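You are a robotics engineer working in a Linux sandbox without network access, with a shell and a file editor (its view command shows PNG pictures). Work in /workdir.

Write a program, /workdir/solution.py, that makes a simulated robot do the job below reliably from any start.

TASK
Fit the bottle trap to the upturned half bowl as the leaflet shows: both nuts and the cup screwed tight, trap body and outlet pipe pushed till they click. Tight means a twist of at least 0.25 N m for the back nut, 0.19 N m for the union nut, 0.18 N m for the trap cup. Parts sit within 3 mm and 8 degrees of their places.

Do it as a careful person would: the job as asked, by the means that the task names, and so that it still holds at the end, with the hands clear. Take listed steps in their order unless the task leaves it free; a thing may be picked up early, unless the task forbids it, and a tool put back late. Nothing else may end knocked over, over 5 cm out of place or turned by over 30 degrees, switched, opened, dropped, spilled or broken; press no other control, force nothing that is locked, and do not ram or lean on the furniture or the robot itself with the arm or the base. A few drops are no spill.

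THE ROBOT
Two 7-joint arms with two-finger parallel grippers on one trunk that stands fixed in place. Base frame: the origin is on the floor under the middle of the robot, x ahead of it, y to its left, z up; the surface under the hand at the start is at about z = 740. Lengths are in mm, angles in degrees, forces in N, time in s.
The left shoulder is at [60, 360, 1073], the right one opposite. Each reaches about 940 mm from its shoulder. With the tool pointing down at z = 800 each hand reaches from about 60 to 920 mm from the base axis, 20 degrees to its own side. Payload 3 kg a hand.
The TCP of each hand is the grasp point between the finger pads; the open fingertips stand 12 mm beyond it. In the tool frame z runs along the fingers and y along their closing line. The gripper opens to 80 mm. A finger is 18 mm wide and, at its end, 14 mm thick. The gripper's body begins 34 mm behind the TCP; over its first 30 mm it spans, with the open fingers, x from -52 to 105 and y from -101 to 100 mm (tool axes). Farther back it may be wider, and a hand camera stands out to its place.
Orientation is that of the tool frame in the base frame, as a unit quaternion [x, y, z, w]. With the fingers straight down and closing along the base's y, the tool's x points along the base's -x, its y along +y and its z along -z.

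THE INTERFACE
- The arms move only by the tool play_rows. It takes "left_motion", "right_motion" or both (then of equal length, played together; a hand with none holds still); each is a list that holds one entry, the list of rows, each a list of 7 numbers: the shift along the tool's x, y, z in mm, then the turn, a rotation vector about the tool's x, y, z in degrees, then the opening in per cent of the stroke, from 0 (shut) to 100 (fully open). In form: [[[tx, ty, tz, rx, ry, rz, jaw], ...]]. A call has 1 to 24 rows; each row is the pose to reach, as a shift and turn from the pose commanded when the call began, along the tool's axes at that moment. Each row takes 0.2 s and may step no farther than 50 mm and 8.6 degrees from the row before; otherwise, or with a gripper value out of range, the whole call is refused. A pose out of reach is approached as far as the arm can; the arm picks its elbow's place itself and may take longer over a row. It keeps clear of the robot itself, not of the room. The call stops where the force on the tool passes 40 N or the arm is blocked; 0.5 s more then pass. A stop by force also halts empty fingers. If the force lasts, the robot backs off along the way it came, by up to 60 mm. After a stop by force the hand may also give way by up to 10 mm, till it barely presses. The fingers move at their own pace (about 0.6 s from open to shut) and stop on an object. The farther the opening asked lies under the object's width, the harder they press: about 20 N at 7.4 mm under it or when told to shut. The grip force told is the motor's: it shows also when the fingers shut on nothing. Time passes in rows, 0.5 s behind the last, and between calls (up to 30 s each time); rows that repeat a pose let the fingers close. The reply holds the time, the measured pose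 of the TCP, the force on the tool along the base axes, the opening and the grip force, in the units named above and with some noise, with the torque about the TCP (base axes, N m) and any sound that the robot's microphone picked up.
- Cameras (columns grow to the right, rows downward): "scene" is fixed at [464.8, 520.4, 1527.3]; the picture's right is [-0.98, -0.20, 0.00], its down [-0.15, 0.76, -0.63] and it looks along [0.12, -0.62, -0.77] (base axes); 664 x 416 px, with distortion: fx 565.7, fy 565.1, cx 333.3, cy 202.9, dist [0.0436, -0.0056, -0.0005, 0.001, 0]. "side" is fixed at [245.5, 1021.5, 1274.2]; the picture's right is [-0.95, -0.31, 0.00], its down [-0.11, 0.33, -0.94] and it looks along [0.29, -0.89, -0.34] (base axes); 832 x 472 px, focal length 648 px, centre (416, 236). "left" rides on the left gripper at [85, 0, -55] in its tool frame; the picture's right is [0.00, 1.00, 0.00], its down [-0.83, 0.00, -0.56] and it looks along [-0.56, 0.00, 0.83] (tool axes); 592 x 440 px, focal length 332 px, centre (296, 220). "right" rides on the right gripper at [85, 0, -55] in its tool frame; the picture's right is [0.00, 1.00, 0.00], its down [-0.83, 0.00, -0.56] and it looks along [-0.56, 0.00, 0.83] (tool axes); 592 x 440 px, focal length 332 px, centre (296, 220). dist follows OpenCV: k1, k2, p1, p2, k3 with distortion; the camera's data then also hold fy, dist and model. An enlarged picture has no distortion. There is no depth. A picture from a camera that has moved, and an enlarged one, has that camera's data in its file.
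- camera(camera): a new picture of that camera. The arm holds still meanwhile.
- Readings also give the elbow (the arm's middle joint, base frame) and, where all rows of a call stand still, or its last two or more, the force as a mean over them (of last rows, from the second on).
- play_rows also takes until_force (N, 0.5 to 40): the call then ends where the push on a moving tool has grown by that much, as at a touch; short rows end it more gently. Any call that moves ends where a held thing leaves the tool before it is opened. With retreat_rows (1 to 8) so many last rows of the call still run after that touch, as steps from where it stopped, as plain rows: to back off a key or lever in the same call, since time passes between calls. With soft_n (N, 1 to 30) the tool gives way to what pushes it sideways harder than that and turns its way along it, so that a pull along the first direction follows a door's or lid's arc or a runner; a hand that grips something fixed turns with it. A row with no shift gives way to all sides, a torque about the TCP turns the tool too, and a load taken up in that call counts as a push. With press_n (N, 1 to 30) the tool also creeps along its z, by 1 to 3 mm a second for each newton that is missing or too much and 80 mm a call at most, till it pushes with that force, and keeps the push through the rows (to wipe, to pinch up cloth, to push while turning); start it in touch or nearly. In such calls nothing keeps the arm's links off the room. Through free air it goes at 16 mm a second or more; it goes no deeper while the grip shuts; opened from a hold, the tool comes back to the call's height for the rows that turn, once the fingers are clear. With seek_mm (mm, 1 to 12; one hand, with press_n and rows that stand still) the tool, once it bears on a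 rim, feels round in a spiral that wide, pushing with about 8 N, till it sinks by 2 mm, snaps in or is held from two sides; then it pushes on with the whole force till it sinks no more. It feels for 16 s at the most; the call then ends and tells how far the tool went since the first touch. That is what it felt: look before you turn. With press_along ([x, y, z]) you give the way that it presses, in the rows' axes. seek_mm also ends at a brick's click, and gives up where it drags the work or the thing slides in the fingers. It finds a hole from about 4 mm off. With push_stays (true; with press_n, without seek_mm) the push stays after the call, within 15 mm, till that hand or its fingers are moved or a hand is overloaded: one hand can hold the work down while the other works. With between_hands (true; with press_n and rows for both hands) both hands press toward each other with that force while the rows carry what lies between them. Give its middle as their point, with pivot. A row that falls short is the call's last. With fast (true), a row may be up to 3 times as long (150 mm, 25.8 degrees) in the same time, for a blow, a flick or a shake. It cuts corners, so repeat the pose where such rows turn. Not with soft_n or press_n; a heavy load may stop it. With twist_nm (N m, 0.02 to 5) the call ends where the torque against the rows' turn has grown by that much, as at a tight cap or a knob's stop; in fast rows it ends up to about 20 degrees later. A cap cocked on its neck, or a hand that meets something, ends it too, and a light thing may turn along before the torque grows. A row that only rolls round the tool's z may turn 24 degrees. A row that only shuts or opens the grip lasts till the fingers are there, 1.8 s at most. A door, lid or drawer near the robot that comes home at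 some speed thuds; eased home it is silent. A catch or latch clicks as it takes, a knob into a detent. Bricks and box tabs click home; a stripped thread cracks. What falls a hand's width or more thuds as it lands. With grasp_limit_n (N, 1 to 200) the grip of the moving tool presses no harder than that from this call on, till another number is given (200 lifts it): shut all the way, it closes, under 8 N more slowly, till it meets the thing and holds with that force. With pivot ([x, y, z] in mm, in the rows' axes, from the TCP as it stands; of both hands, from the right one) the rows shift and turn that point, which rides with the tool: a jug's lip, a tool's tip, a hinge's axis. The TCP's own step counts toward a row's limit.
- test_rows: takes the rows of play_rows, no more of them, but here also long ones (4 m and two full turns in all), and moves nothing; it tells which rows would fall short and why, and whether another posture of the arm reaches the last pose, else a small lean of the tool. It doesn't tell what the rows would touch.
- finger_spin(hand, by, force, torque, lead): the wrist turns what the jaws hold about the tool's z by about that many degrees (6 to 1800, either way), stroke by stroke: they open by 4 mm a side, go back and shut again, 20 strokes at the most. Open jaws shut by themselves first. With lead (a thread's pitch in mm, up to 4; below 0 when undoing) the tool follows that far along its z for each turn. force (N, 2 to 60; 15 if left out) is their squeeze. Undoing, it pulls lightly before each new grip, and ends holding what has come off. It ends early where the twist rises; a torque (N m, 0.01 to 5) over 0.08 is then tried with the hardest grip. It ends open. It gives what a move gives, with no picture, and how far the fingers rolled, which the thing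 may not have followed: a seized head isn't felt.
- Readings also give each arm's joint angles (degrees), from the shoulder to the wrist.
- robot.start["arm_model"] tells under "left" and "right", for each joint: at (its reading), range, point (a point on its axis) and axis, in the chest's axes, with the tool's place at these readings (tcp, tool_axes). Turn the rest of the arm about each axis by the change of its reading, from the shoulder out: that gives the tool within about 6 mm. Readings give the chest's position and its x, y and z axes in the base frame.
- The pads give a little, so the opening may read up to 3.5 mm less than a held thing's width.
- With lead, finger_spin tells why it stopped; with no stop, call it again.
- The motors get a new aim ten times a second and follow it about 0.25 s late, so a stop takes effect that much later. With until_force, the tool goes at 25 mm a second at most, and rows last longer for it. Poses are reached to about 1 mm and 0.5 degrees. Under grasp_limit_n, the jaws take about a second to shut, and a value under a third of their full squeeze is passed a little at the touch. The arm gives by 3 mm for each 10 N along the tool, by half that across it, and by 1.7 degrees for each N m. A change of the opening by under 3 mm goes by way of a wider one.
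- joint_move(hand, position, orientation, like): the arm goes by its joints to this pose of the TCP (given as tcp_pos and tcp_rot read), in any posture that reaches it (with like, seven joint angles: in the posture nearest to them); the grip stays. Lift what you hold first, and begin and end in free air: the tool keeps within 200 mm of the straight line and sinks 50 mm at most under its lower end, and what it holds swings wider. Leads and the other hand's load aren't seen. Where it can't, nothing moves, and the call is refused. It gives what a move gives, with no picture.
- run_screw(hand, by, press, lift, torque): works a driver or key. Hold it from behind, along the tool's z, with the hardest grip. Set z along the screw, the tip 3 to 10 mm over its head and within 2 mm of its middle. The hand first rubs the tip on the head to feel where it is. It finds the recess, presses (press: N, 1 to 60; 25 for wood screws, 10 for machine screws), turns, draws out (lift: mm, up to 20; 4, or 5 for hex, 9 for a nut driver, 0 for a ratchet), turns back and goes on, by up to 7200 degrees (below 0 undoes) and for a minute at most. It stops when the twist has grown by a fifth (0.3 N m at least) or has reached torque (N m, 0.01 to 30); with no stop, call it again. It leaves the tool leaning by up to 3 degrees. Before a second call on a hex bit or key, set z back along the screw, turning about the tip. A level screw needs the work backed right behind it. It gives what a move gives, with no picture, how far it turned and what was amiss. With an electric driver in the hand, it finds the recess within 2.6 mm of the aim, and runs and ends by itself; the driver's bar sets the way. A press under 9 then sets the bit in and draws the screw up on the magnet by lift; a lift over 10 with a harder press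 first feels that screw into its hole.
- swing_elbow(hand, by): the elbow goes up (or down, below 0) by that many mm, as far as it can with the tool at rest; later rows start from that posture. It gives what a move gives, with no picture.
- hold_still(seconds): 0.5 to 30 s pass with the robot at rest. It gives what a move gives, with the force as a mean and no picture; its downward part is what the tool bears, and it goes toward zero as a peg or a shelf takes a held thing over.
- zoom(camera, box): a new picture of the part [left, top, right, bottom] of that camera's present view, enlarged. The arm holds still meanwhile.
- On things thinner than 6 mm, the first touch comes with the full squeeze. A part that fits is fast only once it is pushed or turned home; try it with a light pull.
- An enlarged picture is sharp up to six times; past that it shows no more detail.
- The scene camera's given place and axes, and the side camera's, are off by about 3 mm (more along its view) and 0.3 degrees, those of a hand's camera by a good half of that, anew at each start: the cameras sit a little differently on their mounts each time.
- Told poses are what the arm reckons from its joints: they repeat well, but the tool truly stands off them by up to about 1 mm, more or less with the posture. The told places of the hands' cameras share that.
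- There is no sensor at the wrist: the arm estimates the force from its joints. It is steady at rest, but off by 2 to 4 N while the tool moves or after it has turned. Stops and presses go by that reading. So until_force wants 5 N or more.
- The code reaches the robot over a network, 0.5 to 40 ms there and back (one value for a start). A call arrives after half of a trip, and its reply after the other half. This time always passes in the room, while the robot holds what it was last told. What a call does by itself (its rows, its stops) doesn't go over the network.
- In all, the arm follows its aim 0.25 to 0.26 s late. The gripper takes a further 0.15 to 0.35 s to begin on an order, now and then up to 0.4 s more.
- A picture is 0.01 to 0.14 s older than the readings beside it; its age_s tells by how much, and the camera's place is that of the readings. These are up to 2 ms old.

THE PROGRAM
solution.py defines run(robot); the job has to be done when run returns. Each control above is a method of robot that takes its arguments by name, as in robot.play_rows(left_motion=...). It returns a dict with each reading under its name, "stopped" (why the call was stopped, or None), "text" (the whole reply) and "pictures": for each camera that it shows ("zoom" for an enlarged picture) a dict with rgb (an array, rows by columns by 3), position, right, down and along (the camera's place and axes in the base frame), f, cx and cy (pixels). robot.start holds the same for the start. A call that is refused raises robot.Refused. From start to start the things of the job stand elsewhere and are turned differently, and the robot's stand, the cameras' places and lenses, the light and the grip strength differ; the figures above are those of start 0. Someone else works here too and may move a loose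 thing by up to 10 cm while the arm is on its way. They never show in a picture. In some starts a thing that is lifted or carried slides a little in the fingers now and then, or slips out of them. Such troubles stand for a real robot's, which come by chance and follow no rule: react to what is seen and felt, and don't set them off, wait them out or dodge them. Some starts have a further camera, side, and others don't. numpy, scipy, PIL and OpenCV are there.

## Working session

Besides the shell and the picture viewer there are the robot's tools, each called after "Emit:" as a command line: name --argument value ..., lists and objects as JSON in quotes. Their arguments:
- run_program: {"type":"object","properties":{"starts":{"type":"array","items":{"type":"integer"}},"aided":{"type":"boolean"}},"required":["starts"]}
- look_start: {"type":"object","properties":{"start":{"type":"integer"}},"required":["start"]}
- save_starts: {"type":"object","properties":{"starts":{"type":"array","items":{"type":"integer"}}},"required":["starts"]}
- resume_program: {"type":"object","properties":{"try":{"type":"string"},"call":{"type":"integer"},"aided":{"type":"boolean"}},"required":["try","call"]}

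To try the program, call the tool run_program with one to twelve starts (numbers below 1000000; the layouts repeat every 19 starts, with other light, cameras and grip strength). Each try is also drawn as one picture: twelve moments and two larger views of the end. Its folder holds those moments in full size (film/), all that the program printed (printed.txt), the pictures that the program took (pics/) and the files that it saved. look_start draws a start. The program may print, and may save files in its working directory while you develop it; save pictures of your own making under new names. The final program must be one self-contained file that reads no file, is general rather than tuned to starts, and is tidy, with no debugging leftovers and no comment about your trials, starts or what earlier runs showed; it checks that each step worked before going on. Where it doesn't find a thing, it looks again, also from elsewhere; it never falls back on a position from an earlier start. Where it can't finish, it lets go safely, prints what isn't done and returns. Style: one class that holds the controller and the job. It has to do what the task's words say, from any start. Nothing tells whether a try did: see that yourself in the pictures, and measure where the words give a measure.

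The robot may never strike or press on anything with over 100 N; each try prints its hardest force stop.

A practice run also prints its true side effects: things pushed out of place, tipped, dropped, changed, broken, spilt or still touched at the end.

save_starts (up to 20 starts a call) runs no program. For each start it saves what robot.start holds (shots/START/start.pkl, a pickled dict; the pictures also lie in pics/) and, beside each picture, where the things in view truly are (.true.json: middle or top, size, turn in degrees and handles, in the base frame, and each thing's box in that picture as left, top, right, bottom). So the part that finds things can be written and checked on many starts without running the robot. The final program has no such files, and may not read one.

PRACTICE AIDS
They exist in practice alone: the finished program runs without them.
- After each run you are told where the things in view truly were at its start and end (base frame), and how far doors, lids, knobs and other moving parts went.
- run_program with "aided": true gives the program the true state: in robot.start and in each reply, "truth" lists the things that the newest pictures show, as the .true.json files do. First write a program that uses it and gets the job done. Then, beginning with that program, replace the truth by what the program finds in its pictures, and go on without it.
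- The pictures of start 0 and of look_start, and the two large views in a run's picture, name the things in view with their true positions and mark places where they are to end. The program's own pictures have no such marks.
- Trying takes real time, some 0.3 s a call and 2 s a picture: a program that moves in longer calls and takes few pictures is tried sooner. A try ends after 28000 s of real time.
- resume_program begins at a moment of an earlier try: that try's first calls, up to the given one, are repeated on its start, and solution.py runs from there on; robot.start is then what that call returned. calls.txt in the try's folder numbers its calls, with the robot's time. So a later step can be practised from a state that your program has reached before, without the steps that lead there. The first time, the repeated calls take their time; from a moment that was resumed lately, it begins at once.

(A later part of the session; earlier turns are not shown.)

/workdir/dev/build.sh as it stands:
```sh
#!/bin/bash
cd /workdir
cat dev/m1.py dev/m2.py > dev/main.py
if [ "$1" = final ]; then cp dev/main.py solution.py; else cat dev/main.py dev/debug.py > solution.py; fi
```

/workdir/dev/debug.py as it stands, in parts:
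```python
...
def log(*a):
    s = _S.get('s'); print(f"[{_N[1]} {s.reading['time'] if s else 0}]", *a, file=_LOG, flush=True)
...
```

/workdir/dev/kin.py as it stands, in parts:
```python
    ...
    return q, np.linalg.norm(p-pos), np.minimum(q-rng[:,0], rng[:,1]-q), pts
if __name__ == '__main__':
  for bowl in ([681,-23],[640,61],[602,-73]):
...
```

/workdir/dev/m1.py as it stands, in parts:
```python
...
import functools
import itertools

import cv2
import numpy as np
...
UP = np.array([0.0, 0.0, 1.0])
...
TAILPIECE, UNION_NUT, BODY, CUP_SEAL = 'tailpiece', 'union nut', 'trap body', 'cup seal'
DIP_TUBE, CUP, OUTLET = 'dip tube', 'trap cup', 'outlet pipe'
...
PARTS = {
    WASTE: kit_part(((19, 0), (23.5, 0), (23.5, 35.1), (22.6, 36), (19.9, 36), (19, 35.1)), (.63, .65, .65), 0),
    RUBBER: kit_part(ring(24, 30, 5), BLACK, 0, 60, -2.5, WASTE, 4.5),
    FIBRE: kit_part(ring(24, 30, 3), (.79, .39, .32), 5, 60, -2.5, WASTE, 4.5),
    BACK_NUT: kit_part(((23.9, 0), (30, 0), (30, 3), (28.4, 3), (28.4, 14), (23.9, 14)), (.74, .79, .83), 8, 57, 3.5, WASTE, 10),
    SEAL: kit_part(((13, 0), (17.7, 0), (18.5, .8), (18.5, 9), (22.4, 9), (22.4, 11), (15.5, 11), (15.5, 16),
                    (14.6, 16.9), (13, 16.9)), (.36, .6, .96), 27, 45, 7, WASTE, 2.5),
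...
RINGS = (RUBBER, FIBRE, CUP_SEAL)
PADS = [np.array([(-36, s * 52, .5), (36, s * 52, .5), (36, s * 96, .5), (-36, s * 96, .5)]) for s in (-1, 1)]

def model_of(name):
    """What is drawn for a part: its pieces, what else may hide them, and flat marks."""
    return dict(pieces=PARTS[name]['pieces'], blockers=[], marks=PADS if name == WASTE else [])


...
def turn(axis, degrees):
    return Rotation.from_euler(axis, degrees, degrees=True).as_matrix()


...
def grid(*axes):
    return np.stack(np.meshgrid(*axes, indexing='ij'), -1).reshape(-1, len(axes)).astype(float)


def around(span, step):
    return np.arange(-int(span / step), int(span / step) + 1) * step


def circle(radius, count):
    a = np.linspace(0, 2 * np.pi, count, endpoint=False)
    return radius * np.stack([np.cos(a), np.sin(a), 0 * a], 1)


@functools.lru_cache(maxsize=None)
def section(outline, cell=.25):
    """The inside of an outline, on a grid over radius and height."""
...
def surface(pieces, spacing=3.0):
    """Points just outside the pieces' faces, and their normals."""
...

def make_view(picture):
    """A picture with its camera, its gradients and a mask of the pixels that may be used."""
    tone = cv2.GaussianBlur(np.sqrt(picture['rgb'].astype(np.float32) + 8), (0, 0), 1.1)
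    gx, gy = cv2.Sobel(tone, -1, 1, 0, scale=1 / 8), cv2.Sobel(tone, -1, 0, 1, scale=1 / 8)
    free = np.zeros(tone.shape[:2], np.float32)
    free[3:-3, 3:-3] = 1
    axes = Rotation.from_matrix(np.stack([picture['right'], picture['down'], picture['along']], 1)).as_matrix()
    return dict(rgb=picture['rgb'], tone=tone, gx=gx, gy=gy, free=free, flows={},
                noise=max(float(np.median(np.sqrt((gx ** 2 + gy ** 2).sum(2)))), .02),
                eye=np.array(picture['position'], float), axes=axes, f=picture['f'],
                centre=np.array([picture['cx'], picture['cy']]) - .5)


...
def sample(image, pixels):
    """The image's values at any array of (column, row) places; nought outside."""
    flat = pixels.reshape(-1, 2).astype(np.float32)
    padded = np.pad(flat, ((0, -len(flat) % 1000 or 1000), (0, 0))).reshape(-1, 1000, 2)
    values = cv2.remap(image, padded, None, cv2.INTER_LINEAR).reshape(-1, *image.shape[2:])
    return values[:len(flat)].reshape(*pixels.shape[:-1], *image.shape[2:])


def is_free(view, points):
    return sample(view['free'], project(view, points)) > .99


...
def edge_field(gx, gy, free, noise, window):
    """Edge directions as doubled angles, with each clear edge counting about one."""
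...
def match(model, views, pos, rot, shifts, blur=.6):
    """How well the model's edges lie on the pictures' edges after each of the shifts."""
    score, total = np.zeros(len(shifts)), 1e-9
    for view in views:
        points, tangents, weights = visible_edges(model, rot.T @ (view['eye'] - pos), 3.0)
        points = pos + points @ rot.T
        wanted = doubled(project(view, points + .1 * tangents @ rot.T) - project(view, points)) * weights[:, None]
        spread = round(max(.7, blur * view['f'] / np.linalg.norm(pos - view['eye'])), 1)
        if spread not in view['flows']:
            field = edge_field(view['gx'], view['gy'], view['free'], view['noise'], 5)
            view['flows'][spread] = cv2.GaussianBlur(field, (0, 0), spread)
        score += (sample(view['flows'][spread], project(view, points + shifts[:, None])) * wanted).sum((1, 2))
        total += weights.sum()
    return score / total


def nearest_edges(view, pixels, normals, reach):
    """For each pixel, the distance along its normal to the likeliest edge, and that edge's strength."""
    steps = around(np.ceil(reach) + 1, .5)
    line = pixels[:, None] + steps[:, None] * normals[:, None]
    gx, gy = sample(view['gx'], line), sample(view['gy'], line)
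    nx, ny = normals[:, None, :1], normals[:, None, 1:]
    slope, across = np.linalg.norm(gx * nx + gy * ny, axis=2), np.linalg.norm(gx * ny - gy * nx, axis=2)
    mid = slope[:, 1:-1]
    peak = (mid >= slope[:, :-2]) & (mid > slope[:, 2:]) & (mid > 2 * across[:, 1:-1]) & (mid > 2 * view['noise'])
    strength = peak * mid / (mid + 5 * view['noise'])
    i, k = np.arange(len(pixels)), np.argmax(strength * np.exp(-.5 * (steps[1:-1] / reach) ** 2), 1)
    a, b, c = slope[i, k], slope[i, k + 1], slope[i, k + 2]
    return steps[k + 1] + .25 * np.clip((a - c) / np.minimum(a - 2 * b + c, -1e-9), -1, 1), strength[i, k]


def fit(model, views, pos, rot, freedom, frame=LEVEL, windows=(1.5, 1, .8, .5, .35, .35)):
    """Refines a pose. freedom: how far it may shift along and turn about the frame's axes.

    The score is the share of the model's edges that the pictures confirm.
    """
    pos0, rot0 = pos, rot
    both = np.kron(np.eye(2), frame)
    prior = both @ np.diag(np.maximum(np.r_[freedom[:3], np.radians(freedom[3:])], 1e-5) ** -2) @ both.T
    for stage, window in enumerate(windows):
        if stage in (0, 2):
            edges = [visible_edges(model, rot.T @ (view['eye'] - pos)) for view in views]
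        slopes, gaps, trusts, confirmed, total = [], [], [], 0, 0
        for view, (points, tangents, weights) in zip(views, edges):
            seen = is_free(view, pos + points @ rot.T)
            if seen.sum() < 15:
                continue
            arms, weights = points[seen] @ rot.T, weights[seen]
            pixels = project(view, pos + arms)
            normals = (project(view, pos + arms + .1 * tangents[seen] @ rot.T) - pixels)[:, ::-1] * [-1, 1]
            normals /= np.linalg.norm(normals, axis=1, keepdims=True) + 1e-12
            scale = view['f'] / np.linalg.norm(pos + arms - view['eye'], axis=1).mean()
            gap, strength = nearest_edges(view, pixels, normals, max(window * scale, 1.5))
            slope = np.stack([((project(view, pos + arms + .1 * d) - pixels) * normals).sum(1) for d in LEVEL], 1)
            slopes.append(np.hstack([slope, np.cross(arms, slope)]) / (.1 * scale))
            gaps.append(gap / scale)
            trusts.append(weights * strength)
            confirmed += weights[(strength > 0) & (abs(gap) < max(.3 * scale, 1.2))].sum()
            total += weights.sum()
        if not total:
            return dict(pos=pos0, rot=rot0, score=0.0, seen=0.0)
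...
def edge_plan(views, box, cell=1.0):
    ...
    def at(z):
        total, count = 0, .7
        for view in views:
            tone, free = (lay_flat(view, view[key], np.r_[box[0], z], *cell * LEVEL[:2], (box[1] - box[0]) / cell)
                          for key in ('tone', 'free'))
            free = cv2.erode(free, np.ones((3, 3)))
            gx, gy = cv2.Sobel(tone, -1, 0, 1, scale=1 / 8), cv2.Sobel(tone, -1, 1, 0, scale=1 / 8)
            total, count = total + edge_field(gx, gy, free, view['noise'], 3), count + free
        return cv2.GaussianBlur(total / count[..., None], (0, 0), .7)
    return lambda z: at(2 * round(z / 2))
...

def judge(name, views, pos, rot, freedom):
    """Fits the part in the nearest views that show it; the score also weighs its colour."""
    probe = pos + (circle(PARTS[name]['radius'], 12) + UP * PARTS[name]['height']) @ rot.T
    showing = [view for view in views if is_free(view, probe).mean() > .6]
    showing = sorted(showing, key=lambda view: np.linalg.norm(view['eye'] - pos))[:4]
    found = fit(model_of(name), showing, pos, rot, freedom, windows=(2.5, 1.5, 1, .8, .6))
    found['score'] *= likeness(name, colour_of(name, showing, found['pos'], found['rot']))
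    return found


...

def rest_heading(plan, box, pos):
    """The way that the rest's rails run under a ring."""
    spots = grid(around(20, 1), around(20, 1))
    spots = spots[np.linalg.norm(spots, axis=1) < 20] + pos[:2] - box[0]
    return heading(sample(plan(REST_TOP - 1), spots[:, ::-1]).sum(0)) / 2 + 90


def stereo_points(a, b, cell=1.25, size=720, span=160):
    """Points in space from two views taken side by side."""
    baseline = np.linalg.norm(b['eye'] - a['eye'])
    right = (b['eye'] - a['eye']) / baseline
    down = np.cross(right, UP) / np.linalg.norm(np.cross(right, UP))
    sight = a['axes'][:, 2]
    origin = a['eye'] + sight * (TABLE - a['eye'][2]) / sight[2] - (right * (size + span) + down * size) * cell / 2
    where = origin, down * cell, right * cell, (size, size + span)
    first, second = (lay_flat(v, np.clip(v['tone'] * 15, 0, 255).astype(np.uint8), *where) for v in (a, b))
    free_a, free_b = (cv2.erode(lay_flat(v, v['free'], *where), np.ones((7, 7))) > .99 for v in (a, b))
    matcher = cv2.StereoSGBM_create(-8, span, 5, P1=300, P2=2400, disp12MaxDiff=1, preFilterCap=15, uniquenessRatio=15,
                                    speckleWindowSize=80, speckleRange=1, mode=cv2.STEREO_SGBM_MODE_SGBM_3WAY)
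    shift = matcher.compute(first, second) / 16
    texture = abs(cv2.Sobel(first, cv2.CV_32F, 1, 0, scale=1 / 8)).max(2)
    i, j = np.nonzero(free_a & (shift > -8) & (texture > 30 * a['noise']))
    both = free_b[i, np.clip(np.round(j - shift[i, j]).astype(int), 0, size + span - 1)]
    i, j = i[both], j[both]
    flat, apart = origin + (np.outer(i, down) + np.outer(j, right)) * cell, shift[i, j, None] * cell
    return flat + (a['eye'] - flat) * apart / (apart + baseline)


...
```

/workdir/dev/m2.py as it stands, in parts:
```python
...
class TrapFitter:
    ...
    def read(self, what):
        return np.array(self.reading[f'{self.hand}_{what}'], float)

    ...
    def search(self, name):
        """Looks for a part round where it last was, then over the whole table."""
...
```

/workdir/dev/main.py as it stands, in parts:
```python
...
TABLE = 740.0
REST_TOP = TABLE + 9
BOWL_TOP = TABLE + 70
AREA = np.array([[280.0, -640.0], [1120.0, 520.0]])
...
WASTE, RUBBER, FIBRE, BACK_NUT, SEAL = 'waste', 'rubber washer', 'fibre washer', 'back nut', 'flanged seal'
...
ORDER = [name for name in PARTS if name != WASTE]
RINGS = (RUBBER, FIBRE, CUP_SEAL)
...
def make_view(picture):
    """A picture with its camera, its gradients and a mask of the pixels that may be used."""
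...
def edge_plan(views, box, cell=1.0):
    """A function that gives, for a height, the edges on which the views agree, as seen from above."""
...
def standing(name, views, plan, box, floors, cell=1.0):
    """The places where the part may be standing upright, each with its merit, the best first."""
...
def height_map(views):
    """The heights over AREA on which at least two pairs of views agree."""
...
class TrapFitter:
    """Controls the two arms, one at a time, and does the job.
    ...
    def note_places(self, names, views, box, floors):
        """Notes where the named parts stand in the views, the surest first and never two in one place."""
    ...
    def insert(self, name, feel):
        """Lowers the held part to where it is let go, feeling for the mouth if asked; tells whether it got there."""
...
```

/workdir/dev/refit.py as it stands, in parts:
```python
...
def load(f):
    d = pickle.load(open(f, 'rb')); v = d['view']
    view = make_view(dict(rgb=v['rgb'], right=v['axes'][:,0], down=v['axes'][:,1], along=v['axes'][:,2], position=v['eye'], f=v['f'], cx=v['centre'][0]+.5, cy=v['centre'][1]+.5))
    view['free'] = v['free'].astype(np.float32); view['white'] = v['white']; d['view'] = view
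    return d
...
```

View /workdir/runs/044_start59/film.png

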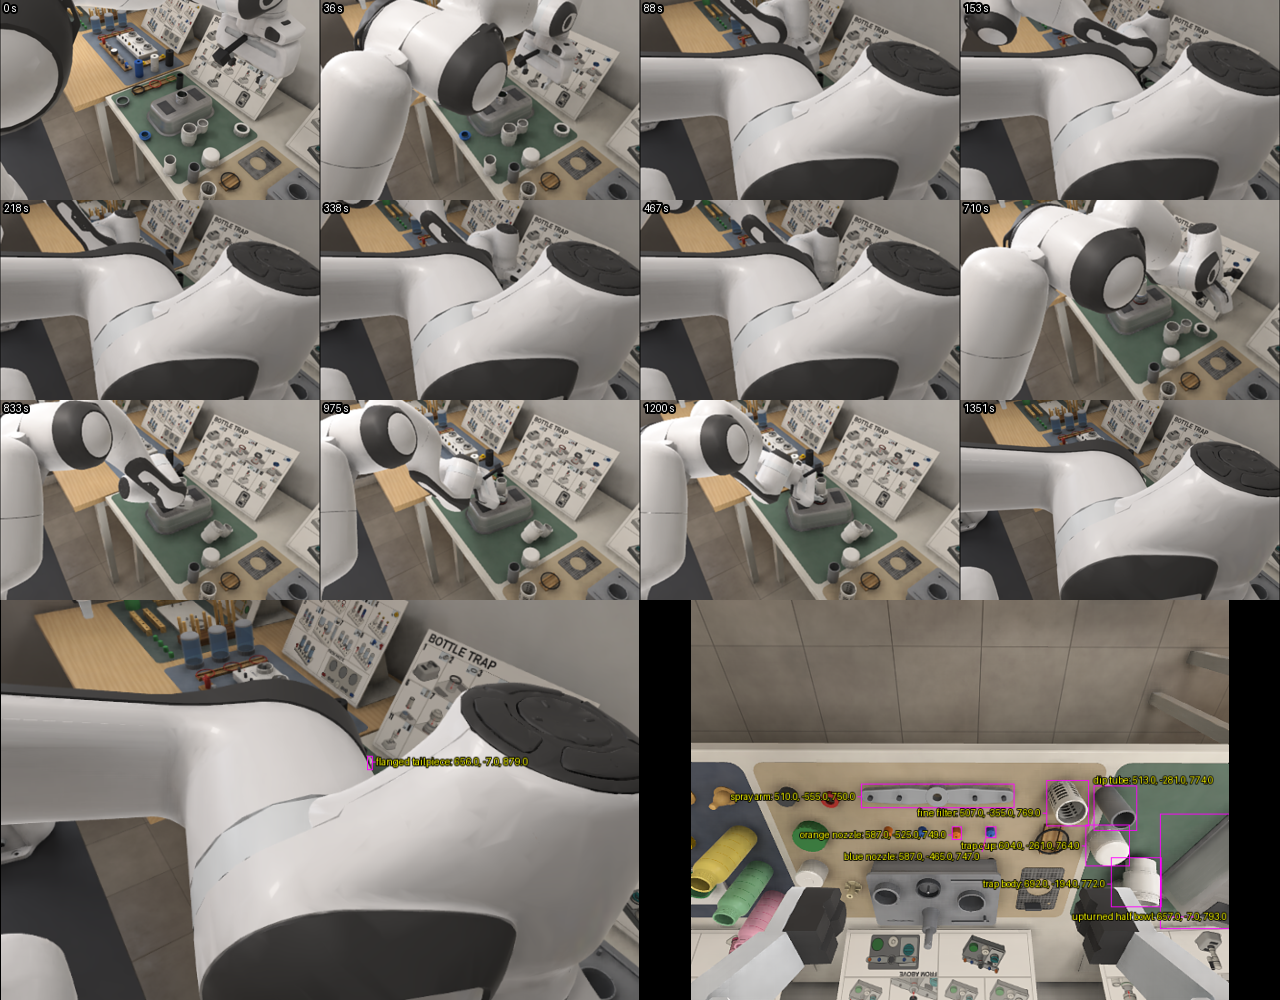

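```bash
cd /workdir; python - <<'E'
from PIL import Image
fs=['00_0s','07_710s','08_833s']
ims=[Image.open(f'runs/044_start59/film/{f}.png') for f in fs]
print(ims[0].size)
w,h=ims[0].size
out=Image.new('RGB',(3*440,440))
for i,im in enumerate(ims):
    out.paste(im.crop((int(w*.5),int(h*.42),int(w*.5)+220,int(h*.42)+220)).resize((440,440),Image.LANCZOS),(440*i,0))
out.save('dev/v.png')
E
sed -n '/DONE tailpiece/,/pick union/p' runs/044_start59/log.txt | sed -e 's/  */ /g' | cut -c1-220; awk '$1>=398 && $1<=408' runs/044_start59/joints.txt
```

```text
(640, 400)
[396 696.3] DONE tailpiece cpu 93
[396 696.3] grasps union nut 111 ((483.29 right 170.00 20) (491.29 right 170.00 30))
[397 696.3] call {} [329.2, 519.5, 1102.5] F [-0.1, 0.0, -0.2] T 0.01 w 48.6 g 0.0 q7 -13.0 ['stops so far: 1, the hardest at 40 N']
[398 703.3] call {} [329.9, 520.2, 1100.0] F [1.1, 0.8, -1.2] T 0.03 w 48.6 g 0.0 q7 -13.2 ['stops so far: 1, the hardest at 40 N']
[400 704.6] call {} [773.8, -234.4, 923.8] F [1.6, 1.2, -2.2] T 0.22 w 68.0 g 0.1 q7 -140.6 ['stops so far: 1, the hardest at 40 N']
[401 710.3] call {} [792.6, -222.3, 854.7] F [2.0, 0.2, -2.9] T 0.43 w 68.0 g 0.1 q7 -146.2 ['stops so far: 1, the hardest at 40 N']
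[402 712.8] fit59 pick [ 795.45 -223.27 740.55] axis [-0. -0.] yaw -0.0 score 0.95 seen 1.00
[403 712.8] call {} [793.4, -222.7, 779.1] F [1.2, 0.7, -0.7] T 0.32 w 68.0 g 0.0 q7 -145.2 ['stops so far: 1, the hardest at 40 N']
[404 714.6] call {'until_force': 7} [793.0, -222.4, 762.1] F [1.1, -1.1, 0.5] T 0.04 w 68.0 g 0.1 q7 -144.9 ['stops so far: 1, the hardest at 40 N']
[404 716.3] lower ([ 793.23 -222.88 762.28] 170.00 20) -> -0.18
[405 716.3] call {} [793.1, -222.5, 762.2] F [1.3, -1.3, 0.2] T 0.03 w 55.6 g 20.3 q7 -144.9 ['stops so far: 1, the hardest at 40 N']
[406 718.0] call {} [792.7, -222.4, 792.0] F [1.2, 0.1, -0.9] T 0.02 w 55.6 g 20.0 q7 -145.2 ['stops so far: 1, the hardest at 40 N']
[406 719.2] pick union nut right ([ 792.7 -222.4 792. ] 170.00 20.10) held [-5.38 0. 21.68] 55.6 union nut: [795.0, -222.0] z[770.0, 791.0] yaw 109.0 tilt 0
398 play_rows left 329.9 520.2 1100.0 0.0 1.0 -0.001 0.002 -2.4 -49.1 -23.8 153.3 -18.3 73.9 -13.2 -131.0 384.9 1337.0
400 play_rows right 773.8 -234.4 923.8 0.975 -0.146 0.164 0.028 14.0 33.1 -3.5 98.9 -14.1 32.0 -140.6 295.9 -307.0 1292.9
401 play_rows right 792.6 -222.3 854.7 0.981 -0.087 0.173 0.012 11.4 42.8 -0.7 94.3 -15.0 24.9 -146.2 330.1 -305.9 1248.9
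403 play_rows right 793.4 -222.7 779.1 0.981 -0.085 0.173 0.017 13.5 51.9 -3.4 90.7 -14.6 19.5 -145.2 351.8 -295.0 1203.0
404 play_rows right 793.0 -222.4 762.1 0.981 -0.086 0.175 0.014 13.3 54.0 -3.3 89.8 -14.8 17.9 -144.9 357.1 -295.0 1192.1
405 play_rows right 793.1 -222.5 762.2 0.981 -0.086 0.175 0.014 13.2 54.0 -3.3 89.8 -14.8 17.9 -144.9 357.1 -295.0 1192.1
406 play_rows right 792.7 -222.4 792.0 0.981 -0.086 0.174 0.014 12.8 50.1 -2.6 91.8 -15.0 19.9 -145.2 348.8 -298.1 1212.0
407 play_rows right 642.3 54.7 952.3 0.981 -0.086 0.171 0.015 38.4 30.2 -1.0 97.8 -21.9 40.5 -117.1 240.9 -218.1 1305.1
```

View /workdir/dev/v.png

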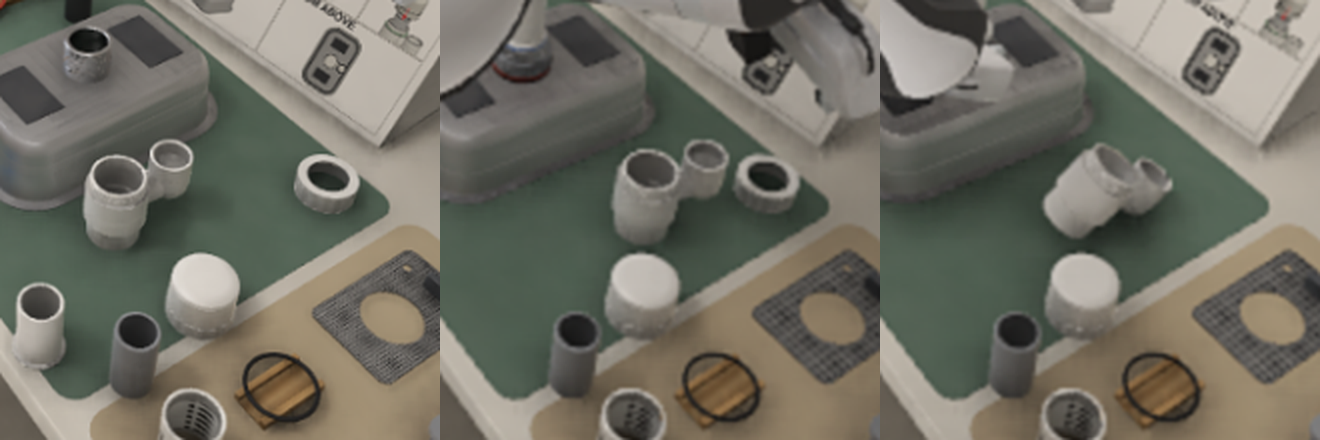

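```bash
cd /workdir; for d in runs/*; do f=$d/log.txt; [ -f $f ] || continue; p=$(grep -c '\] pick ' $f); s=$(grep -c 'slipped' $f); m=$(grep -c 'no longer where' $f); [ $p -gt 0 ] && echo -n "${d#runs/}:$p/$s/$m "; done; echo; grep -l slipped runs/*/log.txt runs/*/printed.txt; grep -h 'slipped' runs/*/log.txt | cut -c1-150; grep -h -E 'no longer where' runs/*/log.txt | grep pick | cut -c1-120
```

```text
027_start0:5/2/0 029_start39:6/0/0 029_start40:6/0/0 029_start41:8/0/0 029_start42:9/0/0 029_start43:4/0/0 029_start44:6/0/0 031_start43:1/0/0 031_start44:7/0/0 031_start45:9/0/0 031_start46:9/0/0 031_start47:4/0/0 031_start48:6/0/1 036_start48:1/0/0 037_start48:1/0/0 044_start50:11/0/0 044_start51:14/0/0 044_start53:6/0/0 044_start54:11/0/0 044_start57:11/0/0 044_start58:1/0/1 044_start59:6/0/1 
runs/027_start0/log.txt
runs/027_start0/printed.txt
[498 769.8] !! aim (tailpiece) LookupError('the tailpiece slipped out of the fingers')
[498 769.8] !! insert (tailpiece) LookupError('the tailpiece slipped out of the fingers')
[246 455.2] !! pick (tailpiece) LookupError('the tailpiece is no longer where it was')
[96 181.7] !! pick (rubber washer 1) LookupError('the rubber washer is no longer where it was')
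[755 1263.2] !! pick (trap body 0) LookupError('the trap body is no longer where it was')
```

```bash
cd /workdir; python - <<'E'
import re,glob,numpy as np
for f in sorted(glob.glob('runs/0[2-4]*/log.txt')):
    p=None;out=[]
    for l in open(f):
        m=re.search(r'\] pick (.*?) (left|right) .*held \[([^\]]*)\]',l)
        if m: p=(m.group(1),np.array(m.group(3).split(),float)); continue
        m=re.search(r'\] held \[([^\]]*)\] \[([^\]]*)\]',l)
        if m and p:
            d=np.array(m.group(1).split(),float)-p[1]
            if np.linalg.norm(d)>2.5: out.append((p[0],d.round(1).tolist()))
            p=None
    if out: print(f.split('/')[1],out)
E
```

```text
029_start44 [('union nut', [0.9, 0.1, 2.6])]
```

```bash
cd /workdir; cat dev/refit.py; cat > dev/t_mem.py <<'E'
import sys, pickle, resource, time, numpy as np
sys.path.insert(0,'/workdir/dev')
from main import *
def rss(t): print(t, resource.getrusage(0).ru_maxrss//1024, 'MB', round(time.process_time(),1))
def load_views(run):
    out=[]
    for v in pickle.load(open(f'/workdir/runs/{run}/views.pkl','rb')):
        w=make_view(dict(rgb=v['rgb'],right=v['axes'][:,0],down=v['axes'][:,1],along=v['axes'][:,2],position=v['eye'],f=v['f'],cx=v['centre'][0]+.5,cy=v['centre'][1]+.5))
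        w.update(white=v['white'],hand=v['hand'],free=v['free'].astype(np.float32)); out.append(w)
    return out
if __name__=='__main__':
    rss('import'); views=load_views('044_start59'); rss('views')
    s=TrapFitter.__new__(TrapFitter); s.__dict__.update(pickle.load(open('/workdir/runs/044_start59/state_72_survey.pkl','rb')))
    old=dict(s.loose)
    standing(WASTE, views[:10], edge_plan(views[:10], AREA, 2.0), AREA, [BOWL_TOP], 2.0); rss('bowl')
    s.note_places(ORDER, views, AREA, lambda name: [REST_TOP if name in RINGS else TABLE]); rss('places')
    print({n: np.linalg.norm(s.loose[n][0]-old[n][0]).round(2) for n in old})
    height_map(views); rss('map')
E
dev/build.sh; ls runs/044_start59/state*; python dev/t_mem.py
```

```text
import pickle, sys, glob, numpy as np
sys.path.insert(0, '/workdir/dev')
from main import *
np.set_printoptions(suppress=True, precision=2, linewidth=200)
def load(f):
    d = pickle.load(open(f, 'rb')); v = d['view']
    view = make_view(dict(rgb=v['rgb'], right=v['axes'][:,0], down=v['axes'][:,1], along=v['axes'][:,2], position=v['eye'], f=v['f'], cx=v['centre'][0]+.5, cy=v['centre'][1]+.5))
    view['free'] = v['free'].astype(np.float32); view['white'] = v['white']; d['view'] = view
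    return d
def draw(model, v, r, size=None):
    from PIL import Image
    P, T, W = visible_edges(model, r['rot'].T @ (v['eye'] - r['pos'])); X = r['pos'] + P @ r['rot'].T
    im = (v['rgb'] * (.6 + .4 * v['free'][..., None])).astype(np.uint8)
    for (x, y), w in zip(project(v, X), W): cv2.circle(im, (int(np.clip(x, -99, 999) * 16), int(np.clip(y, -99, 999) * 16)), 14, (255, 0, 255) if w > .9 else (255, 255, 0), -1, cv2.LINE_AA, 4)
    return Image.fromarray(im).rotate(180)
runs/044_start59/state_117_fibre_washer.pkl
runs/044_start59/state_352_back_nut.pkl
runs/044_start59/state_373_flanged_seal.pkl
runs/044_start59/state_396_tailpiece.pkl
runs/044_start59/state_72_survey.pkl
runs/044_start59/state_752_union_nut.pkl
runs/044_start59/state_93_rubber_washer.pkl
import 90 MB 0.7
views 317 MB 1.1
bowl 338 MB 2.0
places 541 MB 25.5
{'union nut': np.float64(0.0), 'back nut': np.float64(0.0), 'fibre washer': np.float64(0.0), 'tailpiece': np.float64(0.0), 'flanged seal': np.float64(0.0), 'trap cup': np.float64(0.0), 'trap body': np.float64(0.0), 'dip tube': np.float64(0.0), 'outlet pipe': np.float64(0.0), 'rubber washer': np.float64(0.0), 'cup seal': np.float64(0.0)}
map 541 MB 46.9
```

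```bash
cd /workdir; cat runs/*/log.txt runs/*/printed.txt 2>/dev/null | grep -o "heard[^]']*" | sort | uniq -c; for n in 'rubber washer' 'fibre washer' 'cup seal' 'back nut' 'flanged seal' tailpiece 'union nut' 'dip tube' 'trap cup' 'trap body' 'outlet pipe'; do echo -n "$n: "; cat runs/0{29,31,44}*/log.txt | grep -o "over seat $n [-0-9.None]*" | awk '{printf "%s ", $NF}'; echo; done
```

```text
      3 heard: pop
     15 heard: snap
      1 heard: thud
rubber washer: -0.86 -0.33 -0.81 -0.40 -0.27 -1.12 -0.93 -0.62 -1.22 -0.65 -1.56 -1.55 -0.63 0.27 -0.95 -0.82 -0.85 4.70 -0.51 
fibre washer: -1.13 -0.32 -1.94 -0.66 -1.39 -1.01 -0.45 -1.31 -0.52 -0.67 -1.77 -1.54 -0.45 -0.36 -1.44 -1.19 -0.69 
cup seal: 1.75 0.20 -2.75 0.73 1.54 0.83 0.70 
back nut: 0.02 -0.16 0.35 0.63 0.07 -0.19 0.21 0.00 0.42 0.31 -0.25 -0.28 0.25 0.16 -0.27 -0.33 0.31 0.03 0.16 -0.11 0.01 -0.26 0.02 -0.37 0.95 0.45 0.37 0.13 0.01 -0.04 -0.16 -0.34 0.59 0.50 
flanged seal: 0.09 1.20 0.60 0.72 0.06 0.57 -0.25 0.75 -0.47 0.31 0.97 0.97 0.49 -0.03 0.21 
tailpiece: 0.35 1.17 0.26 2.07 1.07 1.28 0.54 0.90 0.12 0.45 0.49 1.20 0.77 0.17 0.99 
union nut: 0.23 0.09 -0.30 1.69 2.41 1.01 0.97 0.79 -0.04 -0.67 0.80 0.05 0.42 -0.11 0.34 -0.36 -0.33 -0.84 1.07 0.47 -0.12 -0.02 -0.56 0.32 0.18 
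dip tube: 0.06 0.83 0.15 0.42 
trap cup: 0.00 0.06 1.68 1.16 -0.27 -0.05 -0.14 -0.13 
trap body: 0.21 0.59 -0.41 0.22 0.02 0.00 0.41 -0.27 
outlet pipe: 1.11 0.88 None 
```

```bash
cd /workdir; cp dev/m1.py dev/m1_044.bak; cp dev/m2.py dev/m2_044.bak; python - <<'E'
import re
def sub(path, pairs):
    s = open(path).read()
    for a, b in pairs:
        assert s.count(a) == 1, (s.count(a), a)
        s = s.replace(a, b)
    open(path, 'w').write(s)

sub('dev/m1.py', [
("import itertools\n", "import itertools\nimport re\n"),
("(.74, .79, .83), 8, 57, 3.5, WASTE, 10),", "(.74, .79, .83),\n                       8, 57, 4.5, WASTE, 10),"),
('''    """A picture with its camera, its gradients and a mask of the pixels that may be used."""
    tone = cv2.GaussianBlur(np.sqrt(picture['rgb'].astype(np.float32) + 8), (0, 0), 1.1)
    gx, gy = cv2.Sobel(tone, -1, 1, 0, scale=1 / 8), cv2.Sobel(tone, -1, 0, 1, scale=1 / 8)
''', '''    """A picture with its camera and a mask of the pixels that may be used."""
    tone = cv2.GaussianBlur(np.sqrt(picture['rgb'].astype(np.float32) + 8), (0, 0), 1.1)
    gx, gy = gradients(tone)
'''),
("def make_view(picture):", '''def gradients(tone):
    return cv2.Sobel(tone, -1, 1, 0, scale=1 / 8), cv2.Sobel(tone, -1, 0, 1, scale=1 / 8)


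def make_view(picture):'''),
("tone=tone, gx=gx, gy=gy, free=free", "tone=tone, free=free"),
("edge_field(view['gx'], view['gy'], view['free']", "edge_field(*gradients(view['tone']), view['free']"),
("def nearest_edges(view, pixels, normals, reach):", "def nearest_edges(view, slopes, pixels, normals, reach):"),
("    gx, gy = sample(view['gx'], line), sample(view['gy'], line)\n", "    gx, gy = (sample(slope, line) for slope in slopes)\n"),
("    pos0, rot0 = pos, rot\n", "    pos0, rot0, fields = pos, rot, [gradients(view['tone']) for view in views]\n"),
("for view, (points, tangents, weights) in zip(views, edges):", "for view, field, (points, tangents, weights) in zip(views, fields, edges):"),
("nearest_edges(view, pixels, normals, max(", "nearest_edges(view, field, pixels, normals, max("),
("    @functools.lru_cache(maxsize=None)\n    def at(z):", "    @functools.lru_cache(maxsize=6)\n    def at(z):"),
('''            gx, gy = cv2.Sobel(tone, -1, 0, 1, scale=1 / 8), cv2.Sobel(tone, -1, 1, 0, scale=1 / 8)
            total, count = total + edge_field(gx, gy, free, view['noise'], 3), count + free
''', '''            total, count = total + edge_field(*gradients(tone)[::-1], free, view['noise'], 3), count + free
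'''),
("def stereo_points(a, b, cell", "def stereo_points(a, b, cell"),
("texture = abs(cv2.Sobel(first, cv2.CV_32F, 1, 0, scale=1 / 8)).max(2)", "texture = abs(gradients(first.astype(np.float32))[0]).max(2)"),
('''def judge(name, views, pos, rot, freedom):
    """Fits the part in the nearest views that show it; the score also weighs its colour."""
    probe = pos + (circle(PARTS[name]['radius'], 12) + UP * PARTS[name]['height']) @ rot.T
    showing = [view for view in views if is_free(view, probe).mean() > .6]
    showing = sorted(showing, key=lambda view: np.linalg.norm(view['eye'] - pos))[:4]
''', '''def nearest_showing(views, points):
    showing = [view for view in views if is_free(view, points).mean() > .6]
    return sorted(showing, key=lambda view: np.linalg.norm(view['eye'] - points.mean(0)))[:4]


def judge(name, views, pos, rot, freedom):
    """Fits the part in the nearest views that show it; the score also weighs its colour."""
    showing = nearest_showing(views, pos + (circle(PARTS[name]['radius'], 12) + UP * PARTS[name]['height']) @ rot.T)
'''),
('''def rest_heading(plan, box, pos):''', '''def lying(name, views, spot):
    """The places near a spot on a floor where the part may be lying, each with its merit."""
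    model, slant, tried = model_of(name), turn('y', FALLEN_TILTS[name]), []
    points = surface(model['pieces'])[0] @ slant.T
    showing, shifts = nearest_showing(views, spot + circle(30, 12))[:3], grid(around(30, 2), around(30, 2), [0])
    for yaw in np.arange(90, 270 if name in (DIP_TUBE, OUTLET) else 450, 6):
        pos = spot - turn('z', yaw) @ [*points.mean(0)[:2], points[:, 2].min() + .4]
        scores = match(model, showing, pos, turn('z', yaw) @ slant, shifts, 1.5)
        tried.append((scores.max(), pos + shifts[scores.argmax()], turn('z', yaw) @ slant))
    places = []
    for edges, pos, rot in sorted(tried, key=lambda t: -t[0])[:4]:
        found = judge(name, showing, pos, rot, [3, 3, .5, 0, 0, 4])
        places.append((found['score'] * edges, found['pos'], found['rot']))
    return places


def rest_heading(plan, box, pos):'''),
("PADS = [np", "FALLEN_TILTS = {TAILPIECE: 93.3, BODY: 32, DIP_TUBE: 90, CUP: 91.5, OUTLET: 90}\nPADS = [np"),
])
E
dev/build.sh; python dev/t_mem.py
```

```text
import 90 MB 0.5
views 204 MB 0.8
bowl 218 MB 1.8
places 352 MB 29.5
{'union nut': np.float64(0.0), 'back nut': np.float64(0.0), 'fibre washer': np.float64(0.0), 'tailpiece': np.float64(0.0), 'flanged seal': np.float64(0.0), 'trap cup': np.float64(0.0), 'trap body': np.float64(0.0), 'dip tube': np.float64(0.0), 'outlet pipe': np.float64(0.0), 'rubber washer': np.float64(0.0), 'cup seal': np.float64(0.0)}
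map 352 MB 53.5
```

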